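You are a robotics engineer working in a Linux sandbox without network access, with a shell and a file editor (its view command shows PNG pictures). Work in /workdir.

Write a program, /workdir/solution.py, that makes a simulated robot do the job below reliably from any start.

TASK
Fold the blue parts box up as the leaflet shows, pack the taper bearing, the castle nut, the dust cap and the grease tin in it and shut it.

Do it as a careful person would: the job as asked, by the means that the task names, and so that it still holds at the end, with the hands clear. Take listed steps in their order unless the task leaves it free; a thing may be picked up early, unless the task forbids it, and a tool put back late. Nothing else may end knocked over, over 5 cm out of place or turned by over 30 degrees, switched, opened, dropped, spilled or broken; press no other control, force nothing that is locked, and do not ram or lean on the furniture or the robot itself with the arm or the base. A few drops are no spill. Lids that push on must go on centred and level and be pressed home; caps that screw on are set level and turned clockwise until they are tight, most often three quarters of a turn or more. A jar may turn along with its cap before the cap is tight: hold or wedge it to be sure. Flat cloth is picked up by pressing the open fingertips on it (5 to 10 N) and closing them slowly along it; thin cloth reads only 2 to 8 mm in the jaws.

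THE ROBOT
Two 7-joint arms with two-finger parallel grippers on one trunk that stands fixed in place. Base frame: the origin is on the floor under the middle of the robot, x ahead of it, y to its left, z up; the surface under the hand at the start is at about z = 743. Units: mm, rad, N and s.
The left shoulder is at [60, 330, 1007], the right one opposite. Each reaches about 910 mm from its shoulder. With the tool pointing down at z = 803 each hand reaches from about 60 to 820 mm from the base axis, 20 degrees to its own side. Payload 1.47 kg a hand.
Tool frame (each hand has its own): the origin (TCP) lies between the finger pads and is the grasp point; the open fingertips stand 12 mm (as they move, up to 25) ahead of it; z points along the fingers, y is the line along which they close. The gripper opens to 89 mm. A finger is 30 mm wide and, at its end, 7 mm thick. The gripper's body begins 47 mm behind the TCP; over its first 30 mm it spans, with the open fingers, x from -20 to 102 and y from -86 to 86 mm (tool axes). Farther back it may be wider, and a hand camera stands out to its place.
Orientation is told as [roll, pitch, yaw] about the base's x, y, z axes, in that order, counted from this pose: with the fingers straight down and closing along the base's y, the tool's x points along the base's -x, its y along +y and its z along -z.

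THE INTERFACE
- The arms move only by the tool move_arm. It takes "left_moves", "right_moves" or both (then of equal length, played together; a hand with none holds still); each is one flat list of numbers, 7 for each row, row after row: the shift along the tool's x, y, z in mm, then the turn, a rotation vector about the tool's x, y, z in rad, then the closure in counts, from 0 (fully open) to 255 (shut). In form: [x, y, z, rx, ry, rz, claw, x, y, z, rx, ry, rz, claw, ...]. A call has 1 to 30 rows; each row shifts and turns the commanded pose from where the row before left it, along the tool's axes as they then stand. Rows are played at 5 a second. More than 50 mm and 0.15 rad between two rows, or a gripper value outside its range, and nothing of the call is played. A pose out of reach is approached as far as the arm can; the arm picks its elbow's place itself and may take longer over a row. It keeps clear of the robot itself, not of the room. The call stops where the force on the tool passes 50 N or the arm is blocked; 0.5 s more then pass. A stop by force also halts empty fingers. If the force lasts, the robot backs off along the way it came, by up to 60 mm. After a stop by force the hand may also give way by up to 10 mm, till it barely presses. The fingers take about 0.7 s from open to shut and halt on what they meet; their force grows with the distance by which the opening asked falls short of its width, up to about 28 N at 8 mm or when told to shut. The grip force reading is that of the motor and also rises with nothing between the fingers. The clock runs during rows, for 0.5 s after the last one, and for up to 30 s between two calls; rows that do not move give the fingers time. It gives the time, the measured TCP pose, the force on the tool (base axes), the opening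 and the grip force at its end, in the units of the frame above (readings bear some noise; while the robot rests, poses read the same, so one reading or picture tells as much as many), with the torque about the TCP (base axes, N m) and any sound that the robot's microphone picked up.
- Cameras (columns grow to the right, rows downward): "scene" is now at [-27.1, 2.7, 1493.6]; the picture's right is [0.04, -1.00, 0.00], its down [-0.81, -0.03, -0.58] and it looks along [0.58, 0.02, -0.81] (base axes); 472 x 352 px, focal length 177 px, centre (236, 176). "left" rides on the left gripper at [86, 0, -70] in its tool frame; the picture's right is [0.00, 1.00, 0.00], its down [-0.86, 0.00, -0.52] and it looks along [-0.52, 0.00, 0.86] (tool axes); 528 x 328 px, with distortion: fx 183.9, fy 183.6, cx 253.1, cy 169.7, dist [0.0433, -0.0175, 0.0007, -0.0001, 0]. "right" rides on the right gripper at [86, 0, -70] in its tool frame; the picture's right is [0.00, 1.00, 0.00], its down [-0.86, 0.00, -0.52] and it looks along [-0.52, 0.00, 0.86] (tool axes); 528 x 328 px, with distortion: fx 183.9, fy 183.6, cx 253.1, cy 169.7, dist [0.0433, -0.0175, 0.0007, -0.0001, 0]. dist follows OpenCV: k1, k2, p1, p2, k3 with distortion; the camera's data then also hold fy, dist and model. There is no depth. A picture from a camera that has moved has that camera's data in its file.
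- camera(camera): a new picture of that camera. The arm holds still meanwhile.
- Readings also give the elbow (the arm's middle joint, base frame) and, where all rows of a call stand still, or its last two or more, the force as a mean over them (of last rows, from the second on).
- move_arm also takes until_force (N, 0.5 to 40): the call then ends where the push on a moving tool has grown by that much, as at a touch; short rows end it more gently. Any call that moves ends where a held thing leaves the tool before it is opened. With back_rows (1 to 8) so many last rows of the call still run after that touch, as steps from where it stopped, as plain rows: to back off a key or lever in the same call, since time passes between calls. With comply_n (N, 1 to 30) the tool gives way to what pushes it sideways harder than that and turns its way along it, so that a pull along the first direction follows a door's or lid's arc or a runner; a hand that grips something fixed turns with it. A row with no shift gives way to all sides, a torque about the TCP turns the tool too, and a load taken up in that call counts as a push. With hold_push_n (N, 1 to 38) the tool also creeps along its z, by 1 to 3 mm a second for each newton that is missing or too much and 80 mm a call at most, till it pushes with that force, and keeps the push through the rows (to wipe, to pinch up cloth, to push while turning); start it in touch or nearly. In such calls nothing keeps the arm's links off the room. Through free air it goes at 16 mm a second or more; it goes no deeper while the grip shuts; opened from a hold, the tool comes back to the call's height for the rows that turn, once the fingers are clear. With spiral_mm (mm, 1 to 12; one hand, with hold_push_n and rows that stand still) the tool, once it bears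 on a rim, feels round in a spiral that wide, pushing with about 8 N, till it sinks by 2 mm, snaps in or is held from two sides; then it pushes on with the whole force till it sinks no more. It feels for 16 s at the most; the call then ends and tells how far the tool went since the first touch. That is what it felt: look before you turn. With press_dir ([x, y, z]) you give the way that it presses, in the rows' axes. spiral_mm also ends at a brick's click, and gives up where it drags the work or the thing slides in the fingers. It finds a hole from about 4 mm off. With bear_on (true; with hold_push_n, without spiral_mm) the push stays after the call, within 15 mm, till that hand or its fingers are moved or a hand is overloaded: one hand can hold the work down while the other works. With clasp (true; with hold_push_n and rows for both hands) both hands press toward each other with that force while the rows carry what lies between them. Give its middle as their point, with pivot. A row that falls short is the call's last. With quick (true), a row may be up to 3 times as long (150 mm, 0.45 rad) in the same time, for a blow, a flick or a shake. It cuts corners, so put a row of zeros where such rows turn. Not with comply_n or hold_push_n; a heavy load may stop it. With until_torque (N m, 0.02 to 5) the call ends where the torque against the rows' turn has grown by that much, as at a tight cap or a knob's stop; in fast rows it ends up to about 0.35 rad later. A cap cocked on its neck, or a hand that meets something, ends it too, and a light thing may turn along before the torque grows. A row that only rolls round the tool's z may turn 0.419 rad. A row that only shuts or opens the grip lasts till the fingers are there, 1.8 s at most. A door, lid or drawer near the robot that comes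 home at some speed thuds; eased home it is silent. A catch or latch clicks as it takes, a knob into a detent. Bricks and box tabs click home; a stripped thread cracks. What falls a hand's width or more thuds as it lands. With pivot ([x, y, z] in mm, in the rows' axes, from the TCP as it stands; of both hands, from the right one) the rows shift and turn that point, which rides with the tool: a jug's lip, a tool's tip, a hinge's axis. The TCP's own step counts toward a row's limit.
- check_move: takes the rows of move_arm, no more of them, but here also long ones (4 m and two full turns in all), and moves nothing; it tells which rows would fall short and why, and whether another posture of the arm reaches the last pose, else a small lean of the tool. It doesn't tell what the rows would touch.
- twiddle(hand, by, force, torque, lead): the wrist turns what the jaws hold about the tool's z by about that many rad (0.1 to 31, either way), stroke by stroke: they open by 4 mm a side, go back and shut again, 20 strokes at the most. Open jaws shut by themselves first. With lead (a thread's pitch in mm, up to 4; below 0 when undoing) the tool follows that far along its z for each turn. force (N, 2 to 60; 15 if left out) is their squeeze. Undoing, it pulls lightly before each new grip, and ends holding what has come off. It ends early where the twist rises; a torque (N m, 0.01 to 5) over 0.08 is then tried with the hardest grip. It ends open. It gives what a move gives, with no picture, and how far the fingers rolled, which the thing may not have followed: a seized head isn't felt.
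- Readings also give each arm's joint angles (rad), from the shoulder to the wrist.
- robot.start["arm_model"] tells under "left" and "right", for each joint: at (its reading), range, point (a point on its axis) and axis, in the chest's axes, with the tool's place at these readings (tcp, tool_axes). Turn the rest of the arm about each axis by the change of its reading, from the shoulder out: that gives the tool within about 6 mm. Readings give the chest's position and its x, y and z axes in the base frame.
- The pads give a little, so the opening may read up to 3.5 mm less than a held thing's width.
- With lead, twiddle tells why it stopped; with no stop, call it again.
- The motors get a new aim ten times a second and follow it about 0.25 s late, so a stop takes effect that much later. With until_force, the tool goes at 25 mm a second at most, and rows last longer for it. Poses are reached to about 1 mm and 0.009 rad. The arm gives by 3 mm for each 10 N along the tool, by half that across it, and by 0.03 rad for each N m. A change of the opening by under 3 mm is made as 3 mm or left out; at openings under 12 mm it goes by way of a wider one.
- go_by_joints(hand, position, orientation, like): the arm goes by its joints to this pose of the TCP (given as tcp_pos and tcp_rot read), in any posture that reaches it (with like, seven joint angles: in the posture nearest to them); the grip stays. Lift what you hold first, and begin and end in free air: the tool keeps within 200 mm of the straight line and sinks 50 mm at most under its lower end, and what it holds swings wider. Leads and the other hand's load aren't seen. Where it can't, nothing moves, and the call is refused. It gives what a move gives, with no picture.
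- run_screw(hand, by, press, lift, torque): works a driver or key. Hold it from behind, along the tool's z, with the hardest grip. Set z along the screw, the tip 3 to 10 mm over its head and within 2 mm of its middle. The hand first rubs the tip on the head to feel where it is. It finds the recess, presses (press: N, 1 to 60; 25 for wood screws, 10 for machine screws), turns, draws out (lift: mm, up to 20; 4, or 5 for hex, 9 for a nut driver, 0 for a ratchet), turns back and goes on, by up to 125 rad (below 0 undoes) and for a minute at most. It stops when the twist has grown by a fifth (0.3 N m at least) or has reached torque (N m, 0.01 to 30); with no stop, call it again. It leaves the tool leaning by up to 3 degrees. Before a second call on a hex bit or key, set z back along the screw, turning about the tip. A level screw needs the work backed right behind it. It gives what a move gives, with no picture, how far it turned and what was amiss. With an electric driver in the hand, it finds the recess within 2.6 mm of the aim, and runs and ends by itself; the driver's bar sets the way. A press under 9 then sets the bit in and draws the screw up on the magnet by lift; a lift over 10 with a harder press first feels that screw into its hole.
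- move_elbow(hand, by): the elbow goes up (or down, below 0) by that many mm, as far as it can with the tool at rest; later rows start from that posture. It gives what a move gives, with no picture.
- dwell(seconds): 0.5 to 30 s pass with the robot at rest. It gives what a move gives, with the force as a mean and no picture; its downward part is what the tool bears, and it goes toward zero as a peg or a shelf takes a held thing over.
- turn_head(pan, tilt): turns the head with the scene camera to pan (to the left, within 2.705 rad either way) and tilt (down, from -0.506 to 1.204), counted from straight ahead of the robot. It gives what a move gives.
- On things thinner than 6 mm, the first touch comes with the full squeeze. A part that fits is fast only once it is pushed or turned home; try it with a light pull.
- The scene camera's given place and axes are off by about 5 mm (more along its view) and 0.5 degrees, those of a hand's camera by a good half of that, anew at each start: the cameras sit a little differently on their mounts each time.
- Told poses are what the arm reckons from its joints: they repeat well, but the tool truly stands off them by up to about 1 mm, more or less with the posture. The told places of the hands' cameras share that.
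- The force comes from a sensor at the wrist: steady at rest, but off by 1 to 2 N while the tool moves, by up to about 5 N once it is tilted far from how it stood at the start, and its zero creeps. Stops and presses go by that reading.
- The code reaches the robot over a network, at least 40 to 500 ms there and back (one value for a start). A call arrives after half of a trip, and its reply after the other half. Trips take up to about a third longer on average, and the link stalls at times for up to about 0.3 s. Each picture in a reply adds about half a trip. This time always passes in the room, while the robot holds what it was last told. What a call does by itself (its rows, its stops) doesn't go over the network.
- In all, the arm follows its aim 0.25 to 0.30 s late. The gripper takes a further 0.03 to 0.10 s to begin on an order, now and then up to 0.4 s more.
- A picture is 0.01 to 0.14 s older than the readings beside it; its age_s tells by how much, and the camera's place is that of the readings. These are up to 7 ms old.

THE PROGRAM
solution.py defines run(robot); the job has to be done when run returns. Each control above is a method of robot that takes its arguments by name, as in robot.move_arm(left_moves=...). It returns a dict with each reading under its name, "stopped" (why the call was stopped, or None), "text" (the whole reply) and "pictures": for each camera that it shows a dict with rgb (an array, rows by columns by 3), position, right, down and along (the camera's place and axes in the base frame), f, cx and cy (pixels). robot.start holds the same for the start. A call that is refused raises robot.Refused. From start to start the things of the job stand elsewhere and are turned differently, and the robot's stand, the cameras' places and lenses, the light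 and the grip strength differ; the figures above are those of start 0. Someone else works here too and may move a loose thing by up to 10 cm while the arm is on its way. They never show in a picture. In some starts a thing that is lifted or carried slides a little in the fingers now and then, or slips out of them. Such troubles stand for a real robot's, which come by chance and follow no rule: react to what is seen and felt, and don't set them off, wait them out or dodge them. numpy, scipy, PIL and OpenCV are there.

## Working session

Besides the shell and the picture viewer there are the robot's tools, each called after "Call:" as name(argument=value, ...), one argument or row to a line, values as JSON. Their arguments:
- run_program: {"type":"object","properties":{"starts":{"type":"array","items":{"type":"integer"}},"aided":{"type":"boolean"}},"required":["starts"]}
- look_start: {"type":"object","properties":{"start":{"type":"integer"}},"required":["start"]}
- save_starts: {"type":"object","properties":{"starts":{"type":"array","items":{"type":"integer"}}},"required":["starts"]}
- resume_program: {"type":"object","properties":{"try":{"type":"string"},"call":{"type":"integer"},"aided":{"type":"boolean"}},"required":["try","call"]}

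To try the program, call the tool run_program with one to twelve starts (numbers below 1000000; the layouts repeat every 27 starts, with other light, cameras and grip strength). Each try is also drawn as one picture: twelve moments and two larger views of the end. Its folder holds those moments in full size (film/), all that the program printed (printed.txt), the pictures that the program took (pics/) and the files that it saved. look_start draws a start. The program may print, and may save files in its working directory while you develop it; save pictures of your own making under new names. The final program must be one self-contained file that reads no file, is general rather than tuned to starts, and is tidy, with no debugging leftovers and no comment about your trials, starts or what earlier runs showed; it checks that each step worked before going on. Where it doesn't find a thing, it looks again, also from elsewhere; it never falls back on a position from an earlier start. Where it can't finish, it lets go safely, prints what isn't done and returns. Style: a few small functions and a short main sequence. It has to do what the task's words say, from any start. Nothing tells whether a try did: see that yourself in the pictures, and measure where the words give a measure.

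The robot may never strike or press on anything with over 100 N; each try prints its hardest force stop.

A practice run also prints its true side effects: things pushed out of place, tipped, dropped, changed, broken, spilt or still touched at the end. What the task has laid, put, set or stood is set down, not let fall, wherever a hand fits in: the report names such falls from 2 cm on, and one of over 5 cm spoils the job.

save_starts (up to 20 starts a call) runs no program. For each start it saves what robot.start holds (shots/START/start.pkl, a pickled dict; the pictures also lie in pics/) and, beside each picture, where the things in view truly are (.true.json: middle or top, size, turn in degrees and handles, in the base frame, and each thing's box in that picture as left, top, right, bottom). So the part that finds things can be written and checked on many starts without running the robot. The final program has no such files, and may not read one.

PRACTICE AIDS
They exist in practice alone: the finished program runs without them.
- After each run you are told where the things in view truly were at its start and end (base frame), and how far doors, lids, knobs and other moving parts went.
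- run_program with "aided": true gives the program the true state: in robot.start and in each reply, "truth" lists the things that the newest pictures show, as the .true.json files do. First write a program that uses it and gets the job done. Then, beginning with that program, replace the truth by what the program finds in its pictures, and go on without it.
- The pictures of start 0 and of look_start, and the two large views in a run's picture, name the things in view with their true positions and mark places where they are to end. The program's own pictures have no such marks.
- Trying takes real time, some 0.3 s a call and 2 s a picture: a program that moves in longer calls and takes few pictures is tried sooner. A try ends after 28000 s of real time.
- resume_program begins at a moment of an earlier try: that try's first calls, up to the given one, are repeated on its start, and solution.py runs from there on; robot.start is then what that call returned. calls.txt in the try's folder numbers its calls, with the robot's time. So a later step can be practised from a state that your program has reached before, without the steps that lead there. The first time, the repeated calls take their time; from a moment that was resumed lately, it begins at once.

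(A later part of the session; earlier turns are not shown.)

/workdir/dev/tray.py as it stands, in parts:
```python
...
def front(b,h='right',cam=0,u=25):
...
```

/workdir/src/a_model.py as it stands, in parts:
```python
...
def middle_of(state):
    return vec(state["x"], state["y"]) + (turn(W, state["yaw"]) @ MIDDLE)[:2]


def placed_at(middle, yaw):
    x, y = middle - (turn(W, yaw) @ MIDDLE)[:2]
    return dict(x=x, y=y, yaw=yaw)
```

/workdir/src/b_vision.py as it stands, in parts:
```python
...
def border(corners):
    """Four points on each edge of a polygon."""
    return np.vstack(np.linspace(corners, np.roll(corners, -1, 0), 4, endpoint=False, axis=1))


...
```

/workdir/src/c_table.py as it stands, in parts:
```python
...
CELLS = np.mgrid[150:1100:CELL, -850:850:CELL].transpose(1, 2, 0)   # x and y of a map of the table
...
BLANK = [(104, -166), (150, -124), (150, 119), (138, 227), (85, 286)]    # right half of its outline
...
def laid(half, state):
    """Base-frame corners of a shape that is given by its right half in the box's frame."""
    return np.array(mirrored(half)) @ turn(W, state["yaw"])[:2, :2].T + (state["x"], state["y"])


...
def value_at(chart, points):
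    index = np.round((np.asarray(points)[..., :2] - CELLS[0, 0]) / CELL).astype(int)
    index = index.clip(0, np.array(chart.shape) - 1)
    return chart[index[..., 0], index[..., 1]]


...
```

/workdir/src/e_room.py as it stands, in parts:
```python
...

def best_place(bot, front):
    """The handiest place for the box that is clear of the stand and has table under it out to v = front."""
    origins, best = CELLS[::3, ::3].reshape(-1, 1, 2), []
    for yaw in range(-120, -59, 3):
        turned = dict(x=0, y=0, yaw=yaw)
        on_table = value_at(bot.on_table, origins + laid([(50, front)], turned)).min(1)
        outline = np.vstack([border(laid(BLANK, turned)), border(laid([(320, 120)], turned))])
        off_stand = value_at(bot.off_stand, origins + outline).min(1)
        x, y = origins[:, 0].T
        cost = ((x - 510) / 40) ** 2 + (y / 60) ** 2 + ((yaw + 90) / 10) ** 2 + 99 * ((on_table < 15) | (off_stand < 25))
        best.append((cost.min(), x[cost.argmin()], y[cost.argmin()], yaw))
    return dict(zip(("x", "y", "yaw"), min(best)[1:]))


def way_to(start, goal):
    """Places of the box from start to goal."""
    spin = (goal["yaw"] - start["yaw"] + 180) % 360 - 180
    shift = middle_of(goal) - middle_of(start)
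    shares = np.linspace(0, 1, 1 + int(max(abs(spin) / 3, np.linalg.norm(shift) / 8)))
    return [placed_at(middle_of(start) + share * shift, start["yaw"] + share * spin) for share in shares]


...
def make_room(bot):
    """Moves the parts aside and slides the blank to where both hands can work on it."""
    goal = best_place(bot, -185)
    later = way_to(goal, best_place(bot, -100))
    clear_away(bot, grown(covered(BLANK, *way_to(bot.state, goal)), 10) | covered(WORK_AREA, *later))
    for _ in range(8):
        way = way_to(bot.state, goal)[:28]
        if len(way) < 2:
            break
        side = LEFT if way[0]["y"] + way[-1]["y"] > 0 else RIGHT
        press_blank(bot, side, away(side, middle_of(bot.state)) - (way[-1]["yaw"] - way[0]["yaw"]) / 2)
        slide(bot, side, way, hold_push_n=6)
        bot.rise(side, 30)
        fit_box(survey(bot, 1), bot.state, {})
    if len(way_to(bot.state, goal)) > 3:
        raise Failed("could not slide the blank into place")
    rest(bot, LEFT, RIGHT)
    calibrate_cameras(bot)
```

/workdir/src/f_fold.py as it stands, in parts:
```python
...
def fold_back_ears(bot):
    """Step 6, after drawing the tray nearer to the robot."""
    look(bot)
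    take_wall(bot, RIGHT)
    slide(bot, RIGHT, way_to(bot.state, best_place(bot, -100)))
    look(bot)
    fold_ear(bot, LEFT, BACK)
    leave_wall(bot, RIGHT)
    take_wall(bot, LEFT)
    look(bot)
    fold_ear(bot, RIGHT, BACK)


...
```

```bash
s=open('/workdir/src/a_model.py').read()
s=s.replace("from itertools","from functools import wraps\nfrom itertools")
open('/workdir/src/a_model.py','w').write(s)
E
cat > dev/shim.py <<'E'


# ======== dev shim
import pickle, sys, time, traceback, zlib, base64
np.set_printoptions(precision=1,suppress=True,linewidth=200)
_log=open('log.txt','w'); _T={}; _fresh=[]; _views=open('views.pkl','wb')
def log(*a): print(*a,file=_log,flush=True)
AB={'front':'front wall','rim':'wall top','inner':'inner wall','back':'back wall','lid':'lid','tuck':'lid flap'}
for _s in HAND:
    AB['side',_s]=HAND[_s]+' side'; AB['wing',_s]=HAND[_s]+' lid wing'; AB['ear',_s,-1]=HAND[_s]+' front ear'; AB['ear',_s,1]=HAND[_s]+' back ear'
ab=lambda n:''.join(w[0] for w in n.split()).upper() if ' ' in n else n
def _ang(): return ' '.join(f"{ab(n)}={_T[n]['now']:.0f}" for n in sorted(_fresh) if 'now' in _T[n] and abs(_T[n]['now']-_last.get(n,0))>1.5 and not _last.update({n:_T[n]['now']}))
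_last={}
def _err(b):
    if '' not in _T: return ''
    t=_T['']; return f"err {b.local(np.array(t['centre']))[:2]} {(t['yaw']-b.state['yaw']+180)%360-180:.1f}"
class Spy:
    def __init__(s,r): s.r=r; s.start=r.start; s.Refused=r.Refused; s.n=CALL; s.bot=None
    def __getattr__(s,k):
        def call(**kw):
            r=getattr(s.r,k)(**kw); s.n+=1; _fresh[:]=[]
            for t in r.get('truth') or []:
                n=t['name'].replace('blue parts box','').strip(); _T[n]=t; _fresh.append(n)
            if k!='camera':
                b=s.bot; old=b.reply; b.reply=r
                st=[f for f in traceback.extract_stack()[:-1] if f.name not in('move','go','touch','grip','wait','rise','jump','<genexpr>')][-1]
                hs=[h for h in HAND if HAND[h]+'_moves' in kw or kw.get('hand')==HAND[h]]
                log(f" .{s.n} {r['time']:.0f}s {st.name}:{st.lineno}",*[f"{HAND[h][0]} {b.tip(h)} F{b.force(h).round()} g{b.gap(h)}"+(f" OFF{b.tip(h)-b.aim(h).tip}" if k=='move_arm' and not r['stopped'] and np.linalg.norm(b.tip(h)-b.aim(h).tip)>4+1.2*np.linalg.norm(b.force(h)) else '') for h in hs],_ang()); b.reply=old
                for l in r['text'].split('\n'):
                    if not l.startswith(('left_','right_','time','chest','head','taken','left joints allow','right joints allow','truth','stops so far')): 'changed by as much' in l or log('   >>',s.n,st.name,l[:200])
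            return r
        return call
def _wrap(name,f):
    g=globals()[name]
    def w(*a,**k):
        r=g(*a,**k); f(r,*a); return r
    w.__name__=name; globals()[name]=w
_fit=fit_box
def fit_box(views,state,folds):
    pickle.dump((_spy.n,views,dict(state),folds,{n:_T[n] for n in _T}),_views); _views.flush()
    r=_fit(views,state,folds); who=[f.name for f in traceback.extract_stack()[:-1] if f.name!='look'][-1]
    log(f"fit {_spy.n} {who} n={_n[0]}",_err(_spy.bot),*[f"{ab(AB[k])} {state[k]:.0f}/{_T.get(AB[k],{}).get('now',np.nan):.0f}" for k in folds]); return r
_n=[0]
_wrap('refine',lambda r,*a:_n.__setitem__(0,r[1]))
_wrap('best_place',lambda r,*a:log('place',[int(x) for x in r.values()]))
_wrap('find_parts',lambda r,*a:log('parts',*[f"{p[:2].round()}"+min([(d:=np.linalg.norm(p[:2]-_T[n]['centre'][:2]),f"{n[-3:]}{d:.0f}") for n in('taper bearing','castle nut','dust cap','grease tin') if n in _T]+[(999,'')])[1] for p in r]))
_init=Bot.__init__
def _new(s,r):
    if 'left_tcp_pos' not in r.start: r.start=dict(r.start,**r.r.dwell(seconds=0.5)); r.n+=1
    _init(s,r); r.bot=s
    if SAVED:
        d=pickle.loads(zlib.decompress(base64.b64decode(SAVED))); r.start=dict(r.start,arm_model=d.pop('arm')); s.__dict__.update(d)
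Bot.__init__=_new
STEPS=['find_box','make_room','fold_tray','fold_back_ears','raise_lid','fold_lid_flaps','pack','shut_lid']
def _step(name):
    g=globals()[name]
    def w(b):
        if not STEPS.index(FIRST)<=STEPS.index(name)<=STEPS.index(LAST): return
        d={k:(v.clip(0,255).astype(np.uint8).astype(np.int16) if k in('on_table','off_stand') and v is not None else v) for k,v in b.__dict__.items() if k not in('robot','reply')}; d['arm']=_spy.start['arm_model']
        open(name+'.txt','w').write(f"{_spy.n} "+base64.b64encode(zlib.compress(pickle.dumps(d))).decode())
        log('STEP',name,'call',_spy.n,'t',b.reply['time'],'cpu',round(time.process_time()))
        try: g(b)
        except Exception as e:
            log('FAILED',repr(e),[f"{f.name}:{f.lineno}" for f in traceback.extract_tb(e.__traceback__)][1:]); b.pictures('scene','left','right'); raise
    w.__name__=name; globals()[name]=w
for _k in STEPS: _step(_k)
_run=run
def run(robot):
    global _spy
    _spy=Spy(robot); _run(_spy); log('END',_spy.n,_spy.bot.reply['time'])
E
cat > dev/B <<'E'
#!/usr/bin/env python3
# build: B final | B [last] | B first last rundir
import sys,glob
a=sys.argv[1:]; s=''.join(open(f).read() for f in sorted(glob.glob('/workdir/src/*.py')))
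if a!=['final']:
    first,last,call,saved='find_box',(a[0] if len(a)==1 else 'shut_lid'),0,''
    if len(a)==3:
        first,last=a[:2]; call,saved=open(f'/workdir/runs/{a[2]}/{first}.txt').read().split(); print('resume',a[2],call)
    s+=f'\nFIRST,LAST,CALL,SAVED={first!r},{last!r},{call},{saved!r}\n'+open('/workdir/dev/shim.py').read()
compile(s,'solution.py','exec'); open('/workdir/solution.py','w').write(s); print(s.count('\n'),'lines')
E
cat > dev/S <<'E'
#!/bin/bash
# summary of all tries of the last (or given) batch, without the per-call lines
cd /workdir; n=${1:-$(ls runs | tail -1 | cut -c1-3)}
for d in runs/${n}*; do echo "== $d"; grep -v '^ \.' $d/log.txt | grep -E "${2:-.}" | cut -c1-200; grep OFF $d/log.txt | cut -c1-150 | head -6; done
E
chmod +x dev/B dev/S; python3 dev/t2.py | cut -c1-50; cat > dev/t5.py <<'E'
import glob,pickle,types
exec(''.join(open(f).read() for f in sorted(glob.glob('src/*.py'))))
for n,(st,a,b,parts) in pickle.load(open('dev/maps.pkl','rb')).items():
    bot=types.SimpleNamespace(state=st,on_table=a,off_stand=b)
    g,h=best_place(bot,-185),best_place(bot,-100); way=way_to(st,g)+way_to(g,h)
    G=[plan_grasp(bot,p,[q for q in parts if q is not p]) for p in parts]
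    print(n,[int(st[k]) for k in g],[int(x) for x in g.values()],[int(x) for x in h.values()],'stand',[int(min(value_at(b,border(border(laid(BLANK,w)))).min() for w in ws)) for ws in (way[:1],way)],
      [(s,int(np.degrees(np.arccos(-at.axes[2,2]))+.5),round(float(stretch(s,at)),2)) for s,at in G])
E
python3 dev/t5.py; dev/B
```

```text
10 0.9 [0.93 0.92 0.89 0.81 0.45] [(1.6, 'nut'), (
12 0.9 [0.98 0.94 0.91 0.8  0.45] [(1.0, 'tin'), (
20 0.9 [0.96 0.93 0.9  0.85 0.61] [(2.5, 'tin'), (
26 0.8 [0.95 0.91 0.89 0.89 0.45] [(5.2, 'tin'), (
1 0.9 [0.95 0.95 0.93 0.81 0.55] [(4.6, 'nut'), (5
2 0.8 [0.92 0.9  0.9  0.86 0.54] [(4.0, 'nut'), (2
5 0.9 [0.96 0.94 0.9  0.89 0.54] [(0.4, 'ing'), (3
19 0.9 [0.93 0.92 0.9  0.9  0.55] [(1.0, 'nut'), (
36 0.6 [0.91 0.87 0.8  0.75 0.58] [(3.3, 'nut'), (
43 0.6 [0.89 0.86 0.84 0.63 0.37] [(4.2, 'cap'), (
52 0.6 [0.89 0.88 0.84 0.69 0.38] [(2.6, 'cap'), (
49 0.5 [0.91 0.9  0.85 0.82 0.52] [(2.4, 'cap'), (
10 [456, -6, -81] [495, -40, -96] [495, -40, -96] stand [0, 0] [(-1, 0, 0.6), (1, 0, 0.64), (-1, 0, 0.44), (1, 0, 0.79)]
12 [472, -178, -90] [480, -160, -99] [450, 27, -93] stand [24, 0] [(1, 0, 0.4), (-1, 0, 0.65), (1, 0, 0.72), (-1, 0, 0.91)]
20 [583, -159, -94] [607, -130, -102] [555, -25, -90] stand [60, 20] [(1, 0, 0.44), (1, 0, 0.64), (-1, 0, 0.76), (-1, 25, 0.94)]
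26 [449, -143, -77] [465, -107, -99] [442, -25, -84] stand [46, 11] [(1, 0, 0.58), (-1, 0, 0.62), (-1, 0, 0.52), (1, 0, 0.31)]
1 [560, 177, -79] [607, 35, -81] [532, 12, -90] stand [0, 0] [(-1, 0, 0.79), (-1, 0, 0.64), (1, 0, 0.86), (1, 20, 0.92)]
2 [585, -34, -129] [532, -17, -90] [510, -2, -90] stand [107, 28] [(-1, 0, 0.78), (1, 0, 0.84), (1, 0, 0.57), (-1, 0, 0.83)]
5 [548, 28, -243] [525, 20, -90] [510, -2, -90] stand [62, 37] [(-1, 0, 0.54), (-1, 0, 0.45), (1, 10, 0.91), (1, 0, 0.79)]
19 [488, 148, -89] [540, -2, -90] [510, -2, -90] stand [67, 67] [(-1, 0, 0.67), (1, 0, 0.77), (-1, 0, 0.39), (1, 0, 0.63)]
36 [524, 79, -125] [510, -2, -90] [510, -2, -90] stand [82, 60] [(-1, 0, 0.45), (-1, 0, 0.56), (1, 0, 0.73), (1, 0, 0.61)]
43 [574, -70, -118] [547, -130, -99] [510, -2, -90] stand [9, 9] [(1, 0, 0.51), (1, 0, 0.88), (-1, 0, 0.61), (-1, 0, 0.78)]
52 [600, 8, -120] [562, -10, -90] [510, -2, -90] stand [68, 26] [(1, 0, 0.57), (-1, 0, 0.88), (1, 0, 0.75), (-1, 0, 0.94)]
49 [569, -114, -125] [517, -152, -99] [457, -107, -99] stand [33, 19] [(1, 0, 0.37), (1, 0, 0.65), (-1, 0, 0.57), (1, 0, 0.94)]
1274 lines
```

```bash
cd /workdir && python3 - <<'E'
s=open('src/e_room.py').read()
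a=s.index('def best_place'); b=s.index('def way_to')
s=s[:a]+'''def best_place(bot, start, front):
    """The handiest place to which the box slides clear of the stand, with table under it out to v = front."""
    origins, best = CELLS[80:220:2, 220:460:3].reshape(-1, 1, 2), []
    x, y = origins[:, 0].T
    for yaw in range(-120, -59, 3):
        turned, spin = dict(x=0, y=0, yaw=yaw), (yaw - start["yaw"] + 180) % 360 - 180
        lack = (15 - value_at(bot.on_table, origins + laid([(50, front)], turned)).min(1)).clip(0)
        for share in (0.25, 0.5, 0.75, 1):
            outline = border(laid(BLANK, placed_at(middle_of(start), start["yaw"] + share * spin)))
            outline = outline + share * (origins + middle_of(turned) - middle_of(start))
            lack = lack + (5 + 20 * share - value_at(bot.off_stand, outline).min(1)).clip(0)
        lack += (25 - value_at(bot.off_stand, origins + border(laid([(320, 120)], turned))).min(1)).clip(0)
        cost = ((x - 510) / 40) ** 2 + (y / 60) ** 2 + ((yaw + 90) / 10) ** 2 + 5 * lack
        best.append((cost.min(), x[cost.argmin()], y[cost.argmin()], yaw))
    return dict(zip(("x", "y", "yaw"), min(best)[1:]))


'''+s[b:]
s=s.replace("best_place(bot, -185)","best_place(bot, bot.state, -185)").replace("best_place(bot, -100)","best_place(bot, goal, -100)")
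open('src/e_room.py','w').write(s)
s=open('src/f_fold.py').read().replace("best_place(bot, -100)","best_place(bot, bot.state, -100)")
open('src/f_fold.py','w').write(s)
s=open('dev/t5.py').read().replace("g,h=best_place(bot,-185),best_place(bot,-100);","g=best_place(bot,st,-185);h=best_place(bot,g,-100);")
open('dev/t5.py','w').write(s)
E
python3 dev/t5.py | cut -c1-80; dev/B
```

```text
10 [456, -6, -81] [475, -120, -93] [500, -52, -93] stand [0, 0] [(-1, 0, 0.6), (
12 [472, -178, -90] [475, -157, -99] [430, -45, -87] stand [24, 7] [(1, 0, 0.4),
20 [583, -159, -94] [610, -120, -102] [555, -22, -93] stand [60, 16] [(1, 0, 0.4
26 [449, -143, -77] [470, -97, -102] [435, -30, -90] stand [46, 12] [(1, 0, 0.58
1 [560, 177, -79] [610, 22, -81] [530, 22, -90] stand [0, 0] [(-1, 0, 0.79), (-1
2 [585, -34, -129] [535, -22, -90] [510, 0, -90] stand [107, 30] [(-1, 0, 0.78),
5 [548, 28, -243] [525, 15, -90] [510, 0, -90] stand [62, 38] [(-1, 0, 0.54), (-
19 [488, 148, -89] [540, 0, -90] [510, 0, -90] stand [67, 67] [(-1, 0, 0.67), (1
36 [524, 79, -125] [510, 0, -90] [510, 0, -90] stand [82, 58] [(-1, 0, 0.45), (-
43 [574, -70, -118] [545, -127, -99] [510, 0, -90] stand [9, 9] [(1, 0, 0.51), (
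52 [600, 8, -120] [560, 0, -93] [510, 0, -90] stand [68, 28] [(1, 0, 0.57), (-1,
49 [569, -114, -125] [525, -135, -105] [460, -112, -99] stand [33, 18] [(1, 0, 0
1277 lines
```

Call:
run_program(
  starts=[33,5,20,26],
  aided=true,
)

```text
start 33: the program ran to its end; ended at 523 s after 263 calls; force stops 0; side effects: none; picture: runs/043_start33/film.png
truly, at the start (base frame, mm): blue parts box middle [552.0, 0.0, 747.0], turned -93.0 degrees; taper bearing middle [421.0, 198.0, 753.0], turned -180.0 degrees; blue parts box inside top [554.0, 0.0, 748.0], turned -93.0 degrees; castle nut middle [563.0, 228.0, 754.0], turned -102.0 degrees; dust cap middle [440.0, -204.0, 754.0], turned 78.0 degrees; grease tin middle [543.0, -240.0, 754.0], turned 5.0 degrees; blue parts box right front ear middle [450.0, -123.0, 747.0], turned to -0.0 degrees (shut 90.0, open 0.0); blue parts box right side middle [545.0, -128.0, 747.0], turned to 0.0 degrees (shut 90.0, open 0.0); blue parts box left front ear middle [463.0, 133.0, 747.0], turned to -0.0 degrees (shut 90.0, open 0.0); blue parts box left side middle [558.0, 128.0, 747.0], turned to 0.0 degrees (shut 90.0, open 0.0); blue parts box wall top middle [434.0, 6.0, 747.0], turned to -0.0 degrees (shut 90.0, open 0.0); blue parts box inner wall middle [409.0, 8.0, 747.0], turned to 0.0 degrees (shut 90.0, open 0.0); blue parts box front wall middle [459.0, 5.0, 747.0], turned to -0.0 degrees (shut 90.0, open 0.0); blue parts box right back ear middle [638.0, -132.0, 747.0], turned to 0.0 degrees (shut 90.0, open 0.0); blue parts box left back ear middle [651.0, 124.0, 747.0], turned to 0.0 degrees (shut 90.0, open 0.0); blue parts box back wall middle [645.0, -4.0, 747.0], turned to -0.0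 degrees (shut 90.0, open 0.0)
truly, at the end (base frame, mm): blue parts box middle [390.0, -21.0, 747.0], turned -78.0 degrees; taper bearing middle [423.0, 247.0, 753.0], turned -173.0 degrees; blue parts box inside top [391.0, -21.0, 748.0], turned -78.0 degrees; castle nut middle [657.0, 218.0, 754.0], turned -101.0 degrees; dust cap middle [440.0, -248.0, 754.0], turned 71.0 degrees; grease tin middle [543.0, -240.0, 754.0], turned 5.0 degrees; blue parts box lid flap middle [598.0, 22.0, 879.0], turned to 0.4 degrees (shut 90.0, open 0.0); blue parts box left lid wing middle [516.0, 125.0, 823.0], turned to 0.1 degrees (shut 90.0, open 0.0); blue parts box lid middle [538.0, 9.0, 821.0], turned to 0.5 degrees (shut 90.0, open 0.0); blue parts box right lid wing middle [550.0, -91.0, 835.0], turned to 93.4 degrees (shut 90.0, open 0.0); blue parts box right side middle [411.0, -126.0, 768.0], turned to 90.5 degrees (shut 90.0, open 0.0); blue parts box right back ear middle [474.0, -88.0, 768.0], turned to 86.5 degrees (shut 90.0, open 0.0); blue parts box left back ear middle [441.0, 73.0, 768.0], turned to 86.6 degrees (shut 90.0, open 0.0); blue parts box back wall middle [475.0, -4.0, 761.0], turned to 42.7 degrees (shut 90.0, open 0.0); blue parts box wall top middle [322.0, -35.0, 790.0], turned to 86.4 degrees (shut 90.0, open 0.0); blue parts box inner wall middle [326.0, -35.0, 769.0], turned to 92.6 degrees (shut 90.0, open 0.0)
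truly, parts that move: blue parts box right front ear turns from 90 (shut) to 0 (open) degrees: -0 at the start, -74.8 to 143 on the way, 89.6 at the end; blue parts box right side turns from 90 (shut) to 0 (open) degrees: 0 at the start, 0 to 159.5 on the way, 90.5 at the end; blue parts box left front ear turns from 90 (shut) to 0 (open) degrees: -0 at the start, -75.6 to 144.7 on the way, 89.6 at the end; blue parts box left side turns from 90 (shut) to 0 (open) degrees: 0 at the start, 0 to 159.7 on the way, 90.6 at the end; blue parts box wall top turns from 90 (shut) to 0 (open) degrees: -0 at the start, -0 to 98.5 on the way, 86.4 at the end; blue parts box inner wall turns from 90 (shut) to 0 (open) degrees: 0 at the start, 0 to 108.7 on the way, 92.6 at the end; blue parts box front wall turns from 90 (shut) to 0 (open) degrees: -0 at the start, -0 to 90.6 on the way, 89.3 at the end; blue parts box right back ear turns from 90 (shut) to 0 (open) degrees: 0 at the start, -74.8 to 146.2 on the way, 86.5 at the end
Stopped: a wing of the lid did not stay folded. Not done: fold lid flaps, pack, shut lid

start 5: the program ran to its end; ended at 350 s after 190 calls; force stops 0; side effects: none; picture: runs/043_start5/film.png
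truly, at the start (base frame, mm): blue parts box middle [549.0, 29.0, 747.0], turned 116.0 degrees; taper bearing middle [475.0, 227.0, 754.0], turned 130.0 degrees; blue parts box inside top [548.0, 29.0, 749.0], turned 116.0 degrees; castle nut middle [397.0, 179.0, 755.0], turned -57.0 degrees; dust cap middle [635.0, -215.0, 755.0], turned 58.0 degrees; grease tin middle [749.0, -175.0, 755.0], turned 129.0 degrees; blue parts box left back ear middle [523.0, -126.0, 747.0], turned to 0.0 degrees (shut 90.0, open 0.0); blue parts box left side middle [606.0, -85.0, 747.0], turned to 0.0 degrees (shut 90.0, open 0.0); blue parts box left lid wing middle [437.0, -158.0, 747.0], turned to 0.0 degrees (shut 90.0, open 0.0); blue parts box right side middle [492.0, 144.0, 747.0], turned to 0.0 degrees (shut 90.0, open 0.0); blue parts box right back ear middle [409.0, 103.0, 747.0], turned to 0.0 degrees (shut 90.0, open 0.0); blue parts box right front ear middle [578.0, 186.0, 747.0], turned to 0.0 degrees (shut 90.0, open 0.0); blue parts box left front ear middle [691.0, -43.0, 747.0], turned to -0.0 degrees (shut 90.0, open 0.0); blue parts box right lid wing middle [332.0, 54.0, 747.0], turned to 0.0 degrees (shut 90.0, open 0.0); blue parts box back wall middle [466.0, -12.0, 747.0], turned to -0.0 degrees (shut 90.0, open 0.0); blue parts box lid middle [387.0, -51.0, 747.0], turned to -0.0 degrees (shut 90.0, open 0.0)
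truly, at the end (base frame, mm): blue parts box middle [554.0, 24.0, 747.0], turned 121.0 degrees; taper bearing middle [444.0, 300.0, 754.0], turned 138.0 degrees; blue parts box inside top [553.0, 23.0, 749.0], turned 121.0 degrees; castle nut middle [352.0, 249.0, 755.0], turned -46.0 degrees; dust cap middle [670.0, -280.0, 755.0], turned 52.0 degrees; grease tin middle [703.0, -362.0, 755.0], turned 113.0 degrees; leaflet middle [763.0, 421.0, 879.0], turned -78.0 degrees; blue parts box left lid wing middle [456.0, -172.0, 747.0], turned to 0.0 degrees (shut 90.0, open 0.0); blue parts box right front ear middle [571.0, 182.0, 747.0], turned to 0.0 degrees (shut 90.0, open 0.0); blue parts box right side middle [489.0, 134.0, 747.0], turned to 0.0 degrees (shut 90.0, open 0.0); blue parts box left back ear middle [540.0, -134.0, 747.0], turned to 0.0 degrees (shut 90.0, open 0.0); blue parts box right back ear middle [409.0, 86.0, 747.0], turned to 0.0 degrees (shut 90.0, open 0.0)
truly, parts that move: blue parts box left back ear turns from 90 (shut) to 0 (open) degrees: 0 at the start, 0 to 0 on the way, 0 at the end; blue parts box left side turns from 90 (shut) to 0 (open) degrees: 0 at the start, 0 to 0 on the way, 0 at the end; blue parts box left lid wing turns from 90 (shut) to 0 (open) degrees: 0 at the start, 0 to 0 on the way, 0 at the end; blue parts box right side turns from 90 (shut) to 0 (open) degrees: 0 at the start, 0 to 0 on the way, 0 at the end; blue parts box right back ear turns from 90 (shut) to 0 (open) degrees: 0 at the start, 0 to 0 on the way, 0 at the end; blue parts box right front ear turns from 90 (shut) to 0 (open) degrees: 0 at the start, 0 to 0 on the way, 0 at the end; blue parts box left front ear turns from 90 (shut) to 0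 (open) degrees: -0 at the start, -0 to -0 on the way, 0 at the end; blue parts box right lid wing turns from 90 (shut) to 0 (open) degrees: 0 at the start, 0 to 0 on the way, 0 at the end
Stopped: could not slide the blank into place. Not done: make room, fold tray, fold back ears, raise lid, fold lid flaps, pack, shut lid

start 20: the program ran to its end; ended at 683 s after 288 calls; force stops 0; side effects: none; picture: runs/043_start20/film.png
truly, at the start (base frame, mm): blue parts box middle [584.0, -159.0, 736.0], turned -94.0 degrees; taper bearing middle [786.0, 18.0, 742.0], turned -111.0 degrees; blue parts box inside top [586.0, -159.0, 737.0], turned -94.0 degrees; castle nut middle [589.0, 116.0, 743.0], turned -113.0 degrees; dust cap middle [547.0, -401.0, 743.0], turned -9.0 degrees; grease tin middle [416.0, -367.0, 743.0], turned 155.0 degrees; blue parts box left front ear middle [498.0, -25.0, 736.0], turned to -0.0 degrees (shut 90.0, open 0.0); blue parts box left side middle [593.0, -31.0, 736.0], turned to 0.0 degrees (shut 90.0, open 0.0); blue parts box right front ear middle [481.0, -281.0, 736.0], turned to -0.0 degrees (shut 90.0, open 0.0); blue parts box inner wall middle [442.0, -150.0, 736.0], turned to -0.0 degrees (shut 90.0, open 0.0); blue parts box wall top middle [466.0, -151.0, 736.0], turned to -0.0 degrees (shut 90.0, open 0.0); blue parts box front wall middle [491.0, -153.0, 736.0], turned to -0.0 degrees (shut 90.0, open 0.0); blue parts box right side middle [576.0, -287.0, 736.0], turned to 0.0 degrees (shut 90.0, open 0.0); blue parts box left back ear middle [685.0, -38.0, 736.0], turned to 0.0 degrees (shut 90.0, open 0.0); blue parts box right back ear middle [668.0, -293.0, 736.0], turned to 0.0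 degrees (shut 90.0, open 0.0); blue parts box back wall middle [677.0, -165.0, 736.0], turned to -0.0 degrees (shut 90.0, open 0.0)
truly, at the end (base frame, mm): blue parts box middle [422.0, -60.0, 736.0], turned -79.0 degrees; taper bearing middle [697.0, 230.0, 742.0], turned -97.0 degrees; blue parts box inside top [424.0, -60.0, 737.0], turned -79.0 degrees; castle nut middle [603.0, 214.0, 743.0], turned -102.0 degrees; dust cap middle [547.0, -401.0, 743.0], turned -9.0 degrees; grease tin middle [416.0, -367.0, 743.0], turned 155.0 degrees; blue parts box lid flap middle [628.0, -19.0, 871.0], turned to 0.2 degrees (shut 90.0, open 0.0); blue parts box left lid wing middle [548.0, 86.0, 814.0], turned to 0.1 degrees (shut 90.0, open 0.0); blue parts box lid middle [569.0, -31.0, 812.0], turned to 0.6 degrees (shut 90.0, open 0.0); blue parts box right lid wing middle [580.0, -131.0, 826.0], turned to 94.5 degrees (shut 90.0, open 0.0); blue parts box right side middle [443.0, -164.0, 757.0], turned to 90.3 degrees (shut 90.0, open 0.0); blue parts box right back ear middle [506.0, -127.0, 757.0], turned to 87.1 degrees (shut 90.0, open 0.0); blue parts box left back ear middle [475.0, 34.0, 757.0], turned to 86.1 degrees (shut 90.0, open 0.0); blue parts box back wall middle [508.0, -43.0, 751.0], turned to 43.9 degrees (shut 90.0, open 0.0); blue parts box wall top middle [355.0, -73.0, 779.0], turned to 89.5 degrees (shut 90.0, open 0.0); blue parts box inner wall middle [359.0, -73.0, 758.0], turned to 89.5 degrees (shut 90.0, open 0.0)
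truly, parts that move: blue parts box left front ear turns from 90 (shut) to 0 (open) degrees: -0 at the start, -75.7 to 143.5 on the way, 89.5 at the end; blue parts box left side turns from 90 (shut) to 0 (open) degrees: 0 at the start, 0 to 159.7 on the way, 90 at the end; blue parts box right front ear turns from 90 (shut) to 0 (open) degrees: -0 at the start, -75.2 to 142.4 on the way, 89.5 at the end; blue parts box inner wall turns from 90 (shut) to 0 (open) degrees: -0 at the start, -0 to 108.4 on the way, 89.5 at the end; blue parts box wall top turns from 90 (shut) to 0 (open) degrees: -0 at the start, -0 to 98.4 on the way, 89.5 at the end; blue parts box front wall turns from 90 (shut) to 0 (open) degrees: -0 at the start, -0 to 90.6 on the way, 89.3 at the end; blue parts box right side turns from 90 (shut) to 0 (open) degrees: 0 at the start, 0 to 159.6 on the way, 90.3 at the end; blue parts box left back ear turns from 90 (shut) to 0 (open) degrees: 0 at the start, -75.6 to 145.4 on the way, 86.1 at the end
Stopped: a wing of the lid did not stay folded. Not done: fold lid flaps, pack, shut lid

start 26: the program ran to its end; ended at 284 s after 158 calls; force stops 0; side effects: none; picture: runs/043_start26/film.png
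truly, at the start (base frame, mm): blue parts box middle [450.0, -141.0, 741.0], turned -78.0 degrees; taper bearing middle [521.0, 229.0, 747.0], turned -34.0 degrees; blue parts box inside top [451.0, -141.0, 742.0], turned -78.0 degrees; castle nut middle [402.0, 100.0, 748.0], turned -23.0 degrees; dust cap middle [330.0, -363.0, 749.0], turned -2.0 degrees; grease tin middle [510.0, -358.0, 748.0], turned 27.0 degrees; blue parts box left back ear middle [513.0, 3.0, 741.0], turned to 0.0 degrees (shut 90.0, open 0.0); blue parts box left side middle [422.0, -16.0, 741.0], turned to 0.0 degrees (shut 90.0, open 0.0); blue parts box right side middle [477.0, -267.0, 741.0], turned to 0.0 degrees (shut 90.0, open 0.0); blue parts box right front ear middle [384.0, -287.0, 741.0], turned to -0.0 degrees (shut 90.0, open 0.0); blue parts box left lid wing middle [604.0, 13.0, 741.0], turned to 0.0 degrees (shut 90.0, open 0.0); blue parts box left front ear middle [329.0, -37.0, 741.0], turned to -0.0 degrees (shut 90.0, open 0.0); blue parts box right back ear middle [568.0, -246.0, 741.0], turned to 0.0 degrees (shut 90.0, open 0.0); blue parts box back wall middle [541.0, -121.0, 741.0], turned to -0.0 degrees (shut 90.0, open 0.0); blue parts box lid middle [627.0, -103.0, 741.0], turned to 0.0 degrees (shut 90.0, open 0.0); blue parts box right lid wing middle [655.0, -217.0, 741.0], turned to 0.0 degrees (shut 90.0, open 0.0)
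truly, at the end (base frame, mm): blue parts box middle [455.0, -140.0, 741.0], turned -80.0 degrees; taper bearing middle [521.0, 229.0, 747.0], turned -34.0 degrees; blue parts box inside top [456.0, -139.0, 742.0], turned -80.0 degrees; castle nut middle [401.0, 152.0, 748.0], turned 2.0 degrees; dust cap middle [330.0, -363.0, 749.0], turned -2.0 degrees; grease tin middle [508.0, -385.0, 748.0], turned 26.0 degrees; blue parts box right side middle [477.0, -266.0, 741.0], turned to 0.0 degrees (shut 90.0, open 0.0); blue parts box right back ear middle [568.0, -249.0, 741.0], turned to 0.0 degrees (shut 90.0, open 0.0); blue parts box right front ear middle [383.0, -282.0, 741.0], turned to 0.0 degrees (shut 90.0, open 0.0); blue parts box right lid wing middle [657.0, -224.0, 741.0], turned to 0.0 degrees (shut 90.0, open 0.0); blue parts box back wall middle [547.0, -123.0, 741.0], turned to -0.0 degrees (shut 90.0, open 0.0); blue parts box front wall middle [363.0, -156.0, 741.0], turned to 0.0 degrees (shut 90.0, open 0.0); leaflet middle [798.0, 195.0, 872.0], turned -80.0 degrees; blue parts box wall top middle [338.0, -160.0, 741.0], turned to -0.0 degrees (shut 90.0, open 0.0); blue parts box inner wall middle [314.0, -165.0, 741.0], turned to -0.0 degrees (shut 90.0, open 0.0); blue parts box lid middle [633.0, -108.0, 741.0], turned to 0.0 degrees (shut 90.0, open 0.0)
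truly, parts that move: blue parts box left back ear turns from 90 (shut) to 0 (open) degrees: 0 at the start, 0 to 0 on the way, 0 at the end; blue parts box left side turns from 90 (shut) to 0 (open) degrees: 0 at the start, 0 to 0 on the way, 0 at the end; blue parts box right side turns from 90 (shut) to 0 (open) degrees: 0 at the start, 0 to 0 on the way, 0 at the end; blue parts box right front ear turns from 90 (shut) to 0 (open) degrees: -0 at the start, -0 to -0 on the way, 0 at the end; blue parts box left lid wing turns from 90 (shut) to 0 (open) degrees: 0 at the start, 0 to 0 on the way, 0 at the end; blue parts box left front ear turns from 90 (shut) to 0 (open) degrees: -0 at the start, -0 to -0 on the way, 0 at the end; blue parts box right back ear turns from 90 (shut) to 0 (open) degrees: 0 at the start, 0 to 0 on the way, 0 at the end; blue parts box back wall turns from 90 (shut) to 0 (open) degrees: -0 at the start, -0 to -0 on the way, -0 at the end
Stopped: could not slide the blank into place. Not done: make room, fold tray, fold back ears, raise lid, fold lid flaps, pack, shut lid
```

```bash
cd /workdir && dev/S
```

```text
== runs/043_start20
STEP find_box call 0 t 0.0 cpu 0
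STEP make_room call 24 t 41.8 cpu 2
place [620, -127, -99]
place [560, -30, -93]
fit 31 loose_parts n=539 err [-2.7 -1.7] -0.1
parts [ 420. -369.]tin4 [588. 115.]nut2 [ 549. -403.]cap3
fit 38 loose_parts n=918 err [-2.7 -1.3] -0.1
parts [ 549. -404.]cap3 [ 418. -368.]tin2 [589. 114.]nut2 [791.  16.]ing5
parts [585. 116.]nut4
fit 54 loose_parts n=541 err [-2.8 -1.6] -0.1
parts [ 420. -369.]tin4 [ 550. -404.]cap4 [603. 213.]nut1
fit 61 loose_parts n=921 err [-2.8 -1.4] -0.1
parts [ 549. -404.]cap4 [ 418. -368.]tin2 [605. 212.]nut3 [790.  17.]ing4
parts [783.  19.]ing3
fit 77 loose_parts n=543 err [-2.5 -1.6] -0.1
parts [ 420. -369.]tin4 [ 549. -404.]cap3 [702. 229.]ing6 [604. 211.]nut3
fit 88 make_room n=613 err [-2.8 -0.7] 0.1
fit 99 make_room n=615 err [-2.2 -1.4] -0.1
fit 126 calibrate_cameras n=421 err [-2.  -0.1] -0.2
STEP fold_tray call 126 t 240.9 cpu 10
fit 131 fold_tray n=259 err [0.7 1.7] -0.1
fit 145 fold_side n=171 err [0.9 0.5] -0.5 RS 95/94 RFE -42/-42 RBE -43/-42
fit 153 fold_tray n=135 err [-0.4  0.5] -0.6
fit 167 fold_side n=137 err [-0.9 -0.6] 0.5 LS 87/85 LFE -43/-42 LBE 0/-42
fit 172 fold_ear n=131 err [-0.3  0.5] 0.2 LFE 83/84 LS 89/88
fit 180 fold_tray n=167 err [0.7 1.1] -0.6
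fit 185 fold_ear n=129 err [ 0.6 -0. ] 0.3 RFE 86/84 RS 84/87
fit 200 fold_front_wall n=199 err [-0.5  4. ] 0.3 FW 56/52 WT 59/57 IW 28/33
fit 210 fold_front_wall n=151 err [ 1.5 -0.1] 0.4 FW 51/52
   >> 219 lock_front heard: click, click
fit 223 fold_front_wall n=229 err [1.4 3.1] 0.3 FW 91/89
STEP fold_back_ears call 230 t 531.4 cpu 16
fit 232 fold_back_ears n=472 err [0.3 2.7] 0.4
place [560, -30, -93]
fit 238 fold_back_ears n=252 err [0.6 3.1] 0.1
fit 244 fold_ear n=128 err [0.1 2.9] -0.4 LBE 83/85 LS 92/90
fit 250 fold_back_ears n=309 err [-0.8  3.5] -0.5
fit 256 fold_ear n=117 err [-0.8  3.9] -0.2 RBE 83/87 RS 95/90
STEP raise_lid call 256 t 596.9 cpu 18
STEP fold_lid_flaps call 263 t 622.4 cpu 19
fit 266 fold_lid_flaps n=323 err [0.7 3.6] -0.1
fit 281 fold_wing n=324 err [-0.6  3.3] -0.0 RLW 19/94
FAILED Failed('a wing of the lid did not stay folded') ['fold_lid_flaps:1049', 'fold_wing:1021']
END 288 682.6
 .81 159s make_room:760 r [ 0.4 48.2 25.6] F[ 0. -0.  0.] g74.9 OFF[ 0.5 -0.3 -4.4] 
 .92 182s make_room:760 r [ 0.3 48.4 25.5] F[-0.  0.  0.] g74.2 OFF[ 0.5 -0.1 -4.5] 
 .95 188s survey:550 r [  0.   47.7 195.1] F[ 0. -0. -0.] g86.4 OFF[ 0.1 -0.8 -4.9] 
 .146 302s unhold:785 l [-59.3  -0.    7. ] F[-0.  0.  0.] g0.0 OFF[ -6.2 -13.3 -34.8] 
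 .173 380s unhold:785 r [58.3  0.8  5.7] F[-0. -0. -0.] g0.0 OFF[  4.8 -14.1 -29.8] 
 .194 450s raise_front:859 r [ 26.  -31.1   9.3] F[1. 4. 4.] g0.0 OFF[ 1.  13.9  6.3] FW=91 IW=49 LS=90 RS=90 WT=98
== runs/043_start26
STEP find_box call 0 t 0.0 cpu 0
STEP make_room call 24 t 38.5 cpu 3
place [460, -127, -99]
place [445, -105, -99]
fit 31 loose_parts n=579 err [-1.5  4.1] -0.5
parts [ 328. -366.]cap4 [ 512. -360.]tin3 [521. 229.]ing0 [398. 101.]nut4
parts [401. 102.]nut3
fit 47 loose_parts n=579 err [-1.6  4.1] -0.5
parts [ 328. -365.]cap3 [521. 229.]ing0 [ 512. -360.]tin3 [399. 152.]nut2
parts [ 508. -362.]tin5
fit 63 loose_parts n=581 err [-1.6  4.1] -0.5
parts [ 510. -386.]tin2 [ 328. -366.]cap4 [521. 229.]ing0 [398. 153.]nut3
fit 74 make_room n=619 err [-1.6  4.4] -0.2
fit 85 make_room n=612 err [-1.1  4.6] -0.0
fit 96 make_room n=620 err [-1.2  4.5] 0.1
fit 107 make_room n=616 err [-1.3  4.5] 0.2
fit 118 make_room n=619 err [-1.2  4.5] 0.3
fit 129 make_room n=616 err [-1.   4.5] -0.5
fit 140 make_room n=620 err [-1.   4.3] -0.4
fit 151 make_room n=617 err [-1.   4.4] -0.2
FAILED Failed('could not slide the blank into place') ['make_room:763']
END 158 284.1
== runs/043_start33
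STEP find_box call 0 t 0.0 cpu 0
STEP make_room call 24 t 35.0 cpu 3
place [510, 0, -90]
place [510, 0, -90]
fit 31 loose_parts n=579 err [ 1.4 -0.4] -0.1
parts [562. 231.]nut3 [ 549. -237.]tin7 [ 441. -202.]cap2 [423. 199.]ing2
parts [420. 199.]ing2
fit 47 loose_parts n=581 err [ 1.5 -0.5] -0.1
parts [563. 231.]nut3 [425. 250.]ing3 [ 549. -237.]tin7 [ 441. -202.]cap2
parts [ 440. -204.]cap0
fit 63 loose_parts n=581 err [ 1.3 -0.5] -0.1
parts [563. 231.]nut3 [425. 250.]ing4 [ 441. -248.]cap1 [ 549. -237.]tin7
fit 74 make_room n=610 err [0.7 0.3] -0.2
fit 101 calibrate_cameras n=421 err [ 0.9 -0.1] -0.3
STEP fold_tray call 101 t 148.8 cpu 8
fit 106 fold_tray n=258 err [1.  0.9] -0.3
fit 120 fold_side n=162 err [0.4 0. ] -0.6 RS 93/90 RFE -42/-41 RBE 1/-41
fit 128 fold_tray n=117 err [-1.8 -0.4] 0.1
fit 142 fold_side n=136 err [-1.5  1.2] 0.8 LS 91/90 LFE -41/-42 LBE -4/-42
fit 147 fold_ear n=112 err [-2.2 -0.7] 0.1 LFE 73/83 LS 71/87
fit 155 fold_tray n=120 err [1.2 1. ] -0.5
fit 160 fold_ear n=104 err [1.3 0.7] -0.4 RFE 91/83 RS 82/88
fit 175 fold_front_wall n=171 err [-0.4  2.5] 0.5 FW 56/52 WT 56/57 IW 30/33
fit 185 fold_front_wall n=122 err [6.3 3. ] 0.2 FW 58/52
   >> 194 lock_front heard: click, click
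fit 198 fold_front_wall n=178 err [2.5 2. ] 0.0 FW 91/89
STEP fold_back_ears call 205 t 395.9 cpu 13
fit 207 fold_back_ears n=440 err [1.1 2.2] -0.4
place [510, 0, -90]
fit 213 fold_back_ears n=249 err [1.1 2.1] -0.2
fit 219 fold_ear n=139 err [0.7 2.7] -0.6 LBE 83/86 LS 93/91
fit 225 fold_back_ears n=275 err [0.3 2.9] 0.5
fit 231 fold_ear n=133 err [0.2 2.5] -0.3 RBE 81/85 RS 91/90
STEP raise_lid call 231 t 449.4 cpu 16
STEP fold_lid_flaps call 238 t 472.6 cpu 16
fit 241 fold_lid_flaps n=330 err [-0.5  3.8] -0.3
fit 256 fold_wing n=333 err [-0.7  3.9] -0.4 RLW 19/93
FAILED Failed('a wing of the lid did not stay folded') ['fold_lid_flaps:1049', 'fold_wing:1021']
END 263 523.3
 .121 200s unhold:785 l [-59.7  -2.1   5.1] F[-0. -0. -0.] g0.0 OFF[ -6.5 -13.9 -28.8] 
 .148 266s unhold:785 r [57.5  1.7  6.3] F[ 1. -0. -0.] g0.0 OFF[  6.  -12.6 -27.5] 
 .169 328s raise_front:859 r [ 25.1 -30.6   9.2] F[-0.  4.  4.] g0.0 OFF[ 0.1 14.4  6.2] FW=91 IW=50 LFE=92 LS=91 RFE=92 RS=91 WT=98
 .199 387s unhold:785 l [-52.1  29.    7.1] F[-1.  1.  1.] g0.0 OFF[ -5.  -13.8 -28.7] 
 .214 410s fold_ear:842 l [-85.3  96.6   7.9] F[-1.  2.  0.] g0.0 OFF[-10.1  43.9  -0.1] LBE=69
 .226 438s fold_ear:842 r [84.8 96.9  7.7] F[1. 1. 0.] g0.0 OFF[ 9.6 44.2 -0.3] RBE=71
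== runs/043_start5
STEP find_box call 0 t 0.0 cpu 0
STEP make_room call 24 t 35.3 cpu 3
place [530, 15, -90]
place [510, 0, -90]
fit 31 loose_parts n=571 err [-3.2  2.9] -0.5
parts [398. 185.]nut6 [477. 231.]ing5 [ 635. -214.]cap1 [ 758. -166.]tin13
parts [400. 178.]nut3
fit 47 loose_parts n=573 err [-3.2  2.9] -0.4
parts [352. 254.]nut5 [476. 231.]ing4 [ 635. -212.]cap3 [ 758. -166.]tin12
parts [476. 226.]ing1
fit 63 loose_parts n=571 err [-3.3  3. ] -0.5
parts [352. 254.]nut5 [446. 305.]ing5 [ 758. -166.]tin13 [ 635. -213.]cap2
parts [ 632. -219.]cap5
fit 79 loose_parts n=570 err [-3.3  3. ] -0.5
parts [353. 254.]nut5 [446. 305.]ing5 [ 671. -275.]cap5 [ 757. -166.]tin12
parts [ 744. -179.]tin6
fit 95 loose_parts n=569 err [-3.2  3. ] -0.5
parts [352. 254.]nut5 [446. 305.]ing5 [ 711. -358.]tin9 [ 671. -276.]cap4
fit 106 make_room n=612 err [-2.8  1.9] -0.0
fit 117 make_room n=625 err [-2.8  2. ] 0.3
fit 128 make_room n=615 err [-3.   2.2] -0.1
fit 139 make_room n=613 err [-3.   1.6] -0.5
fit 150 make_room n=614 err [-3.1  2.4] -0.2
fit 161 make_room n=617 err [-3.6  2.1] 0.3
fit 172 make_room n=613 err [-2.7  2.7] -0.1
fit 183 make_room n=613 err [-2.5  2.3] 0.3
FAILED Failed('could not slide the blank into place') ['make_room:763']
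END 190 349.9
 .99 162s make_room:760 l [-0.8 46.8 25.3] F[ 0.  0. -0.] g74.1 OFF[ 0.6 -1.2 -4.7] 
 .121 214s make_room:760 l [-0.1 47.9 24. ] F[-0.  0.  0.] g74.1 OFF[ 0.4 -0.3 -6. ] 
 .132 238s make_room:760 l [ 0.1 47.7 25.3] F[ 0. -0. -0.] g74.9 OFF[ 0.4  0.  -4.7] 
 .133 240s survey:550 l [  0.4  46.8 195.4] F[-0. -0. -0.] g87.0 OFF[ 0.6 -0.9 -4.6] 
 .143 264s make_room:760 l [-0.2 47.5 24.8] F[-0.  0. -0.] g75.2 OFF[ 0.6 -0.5 -5.2] 
 .154 288s make_room:760 l [-0.4 46.7 25.8] F[-0. -0.  0.] g74.9 OFF[ 0.8 -0.4 -4.2] 
```

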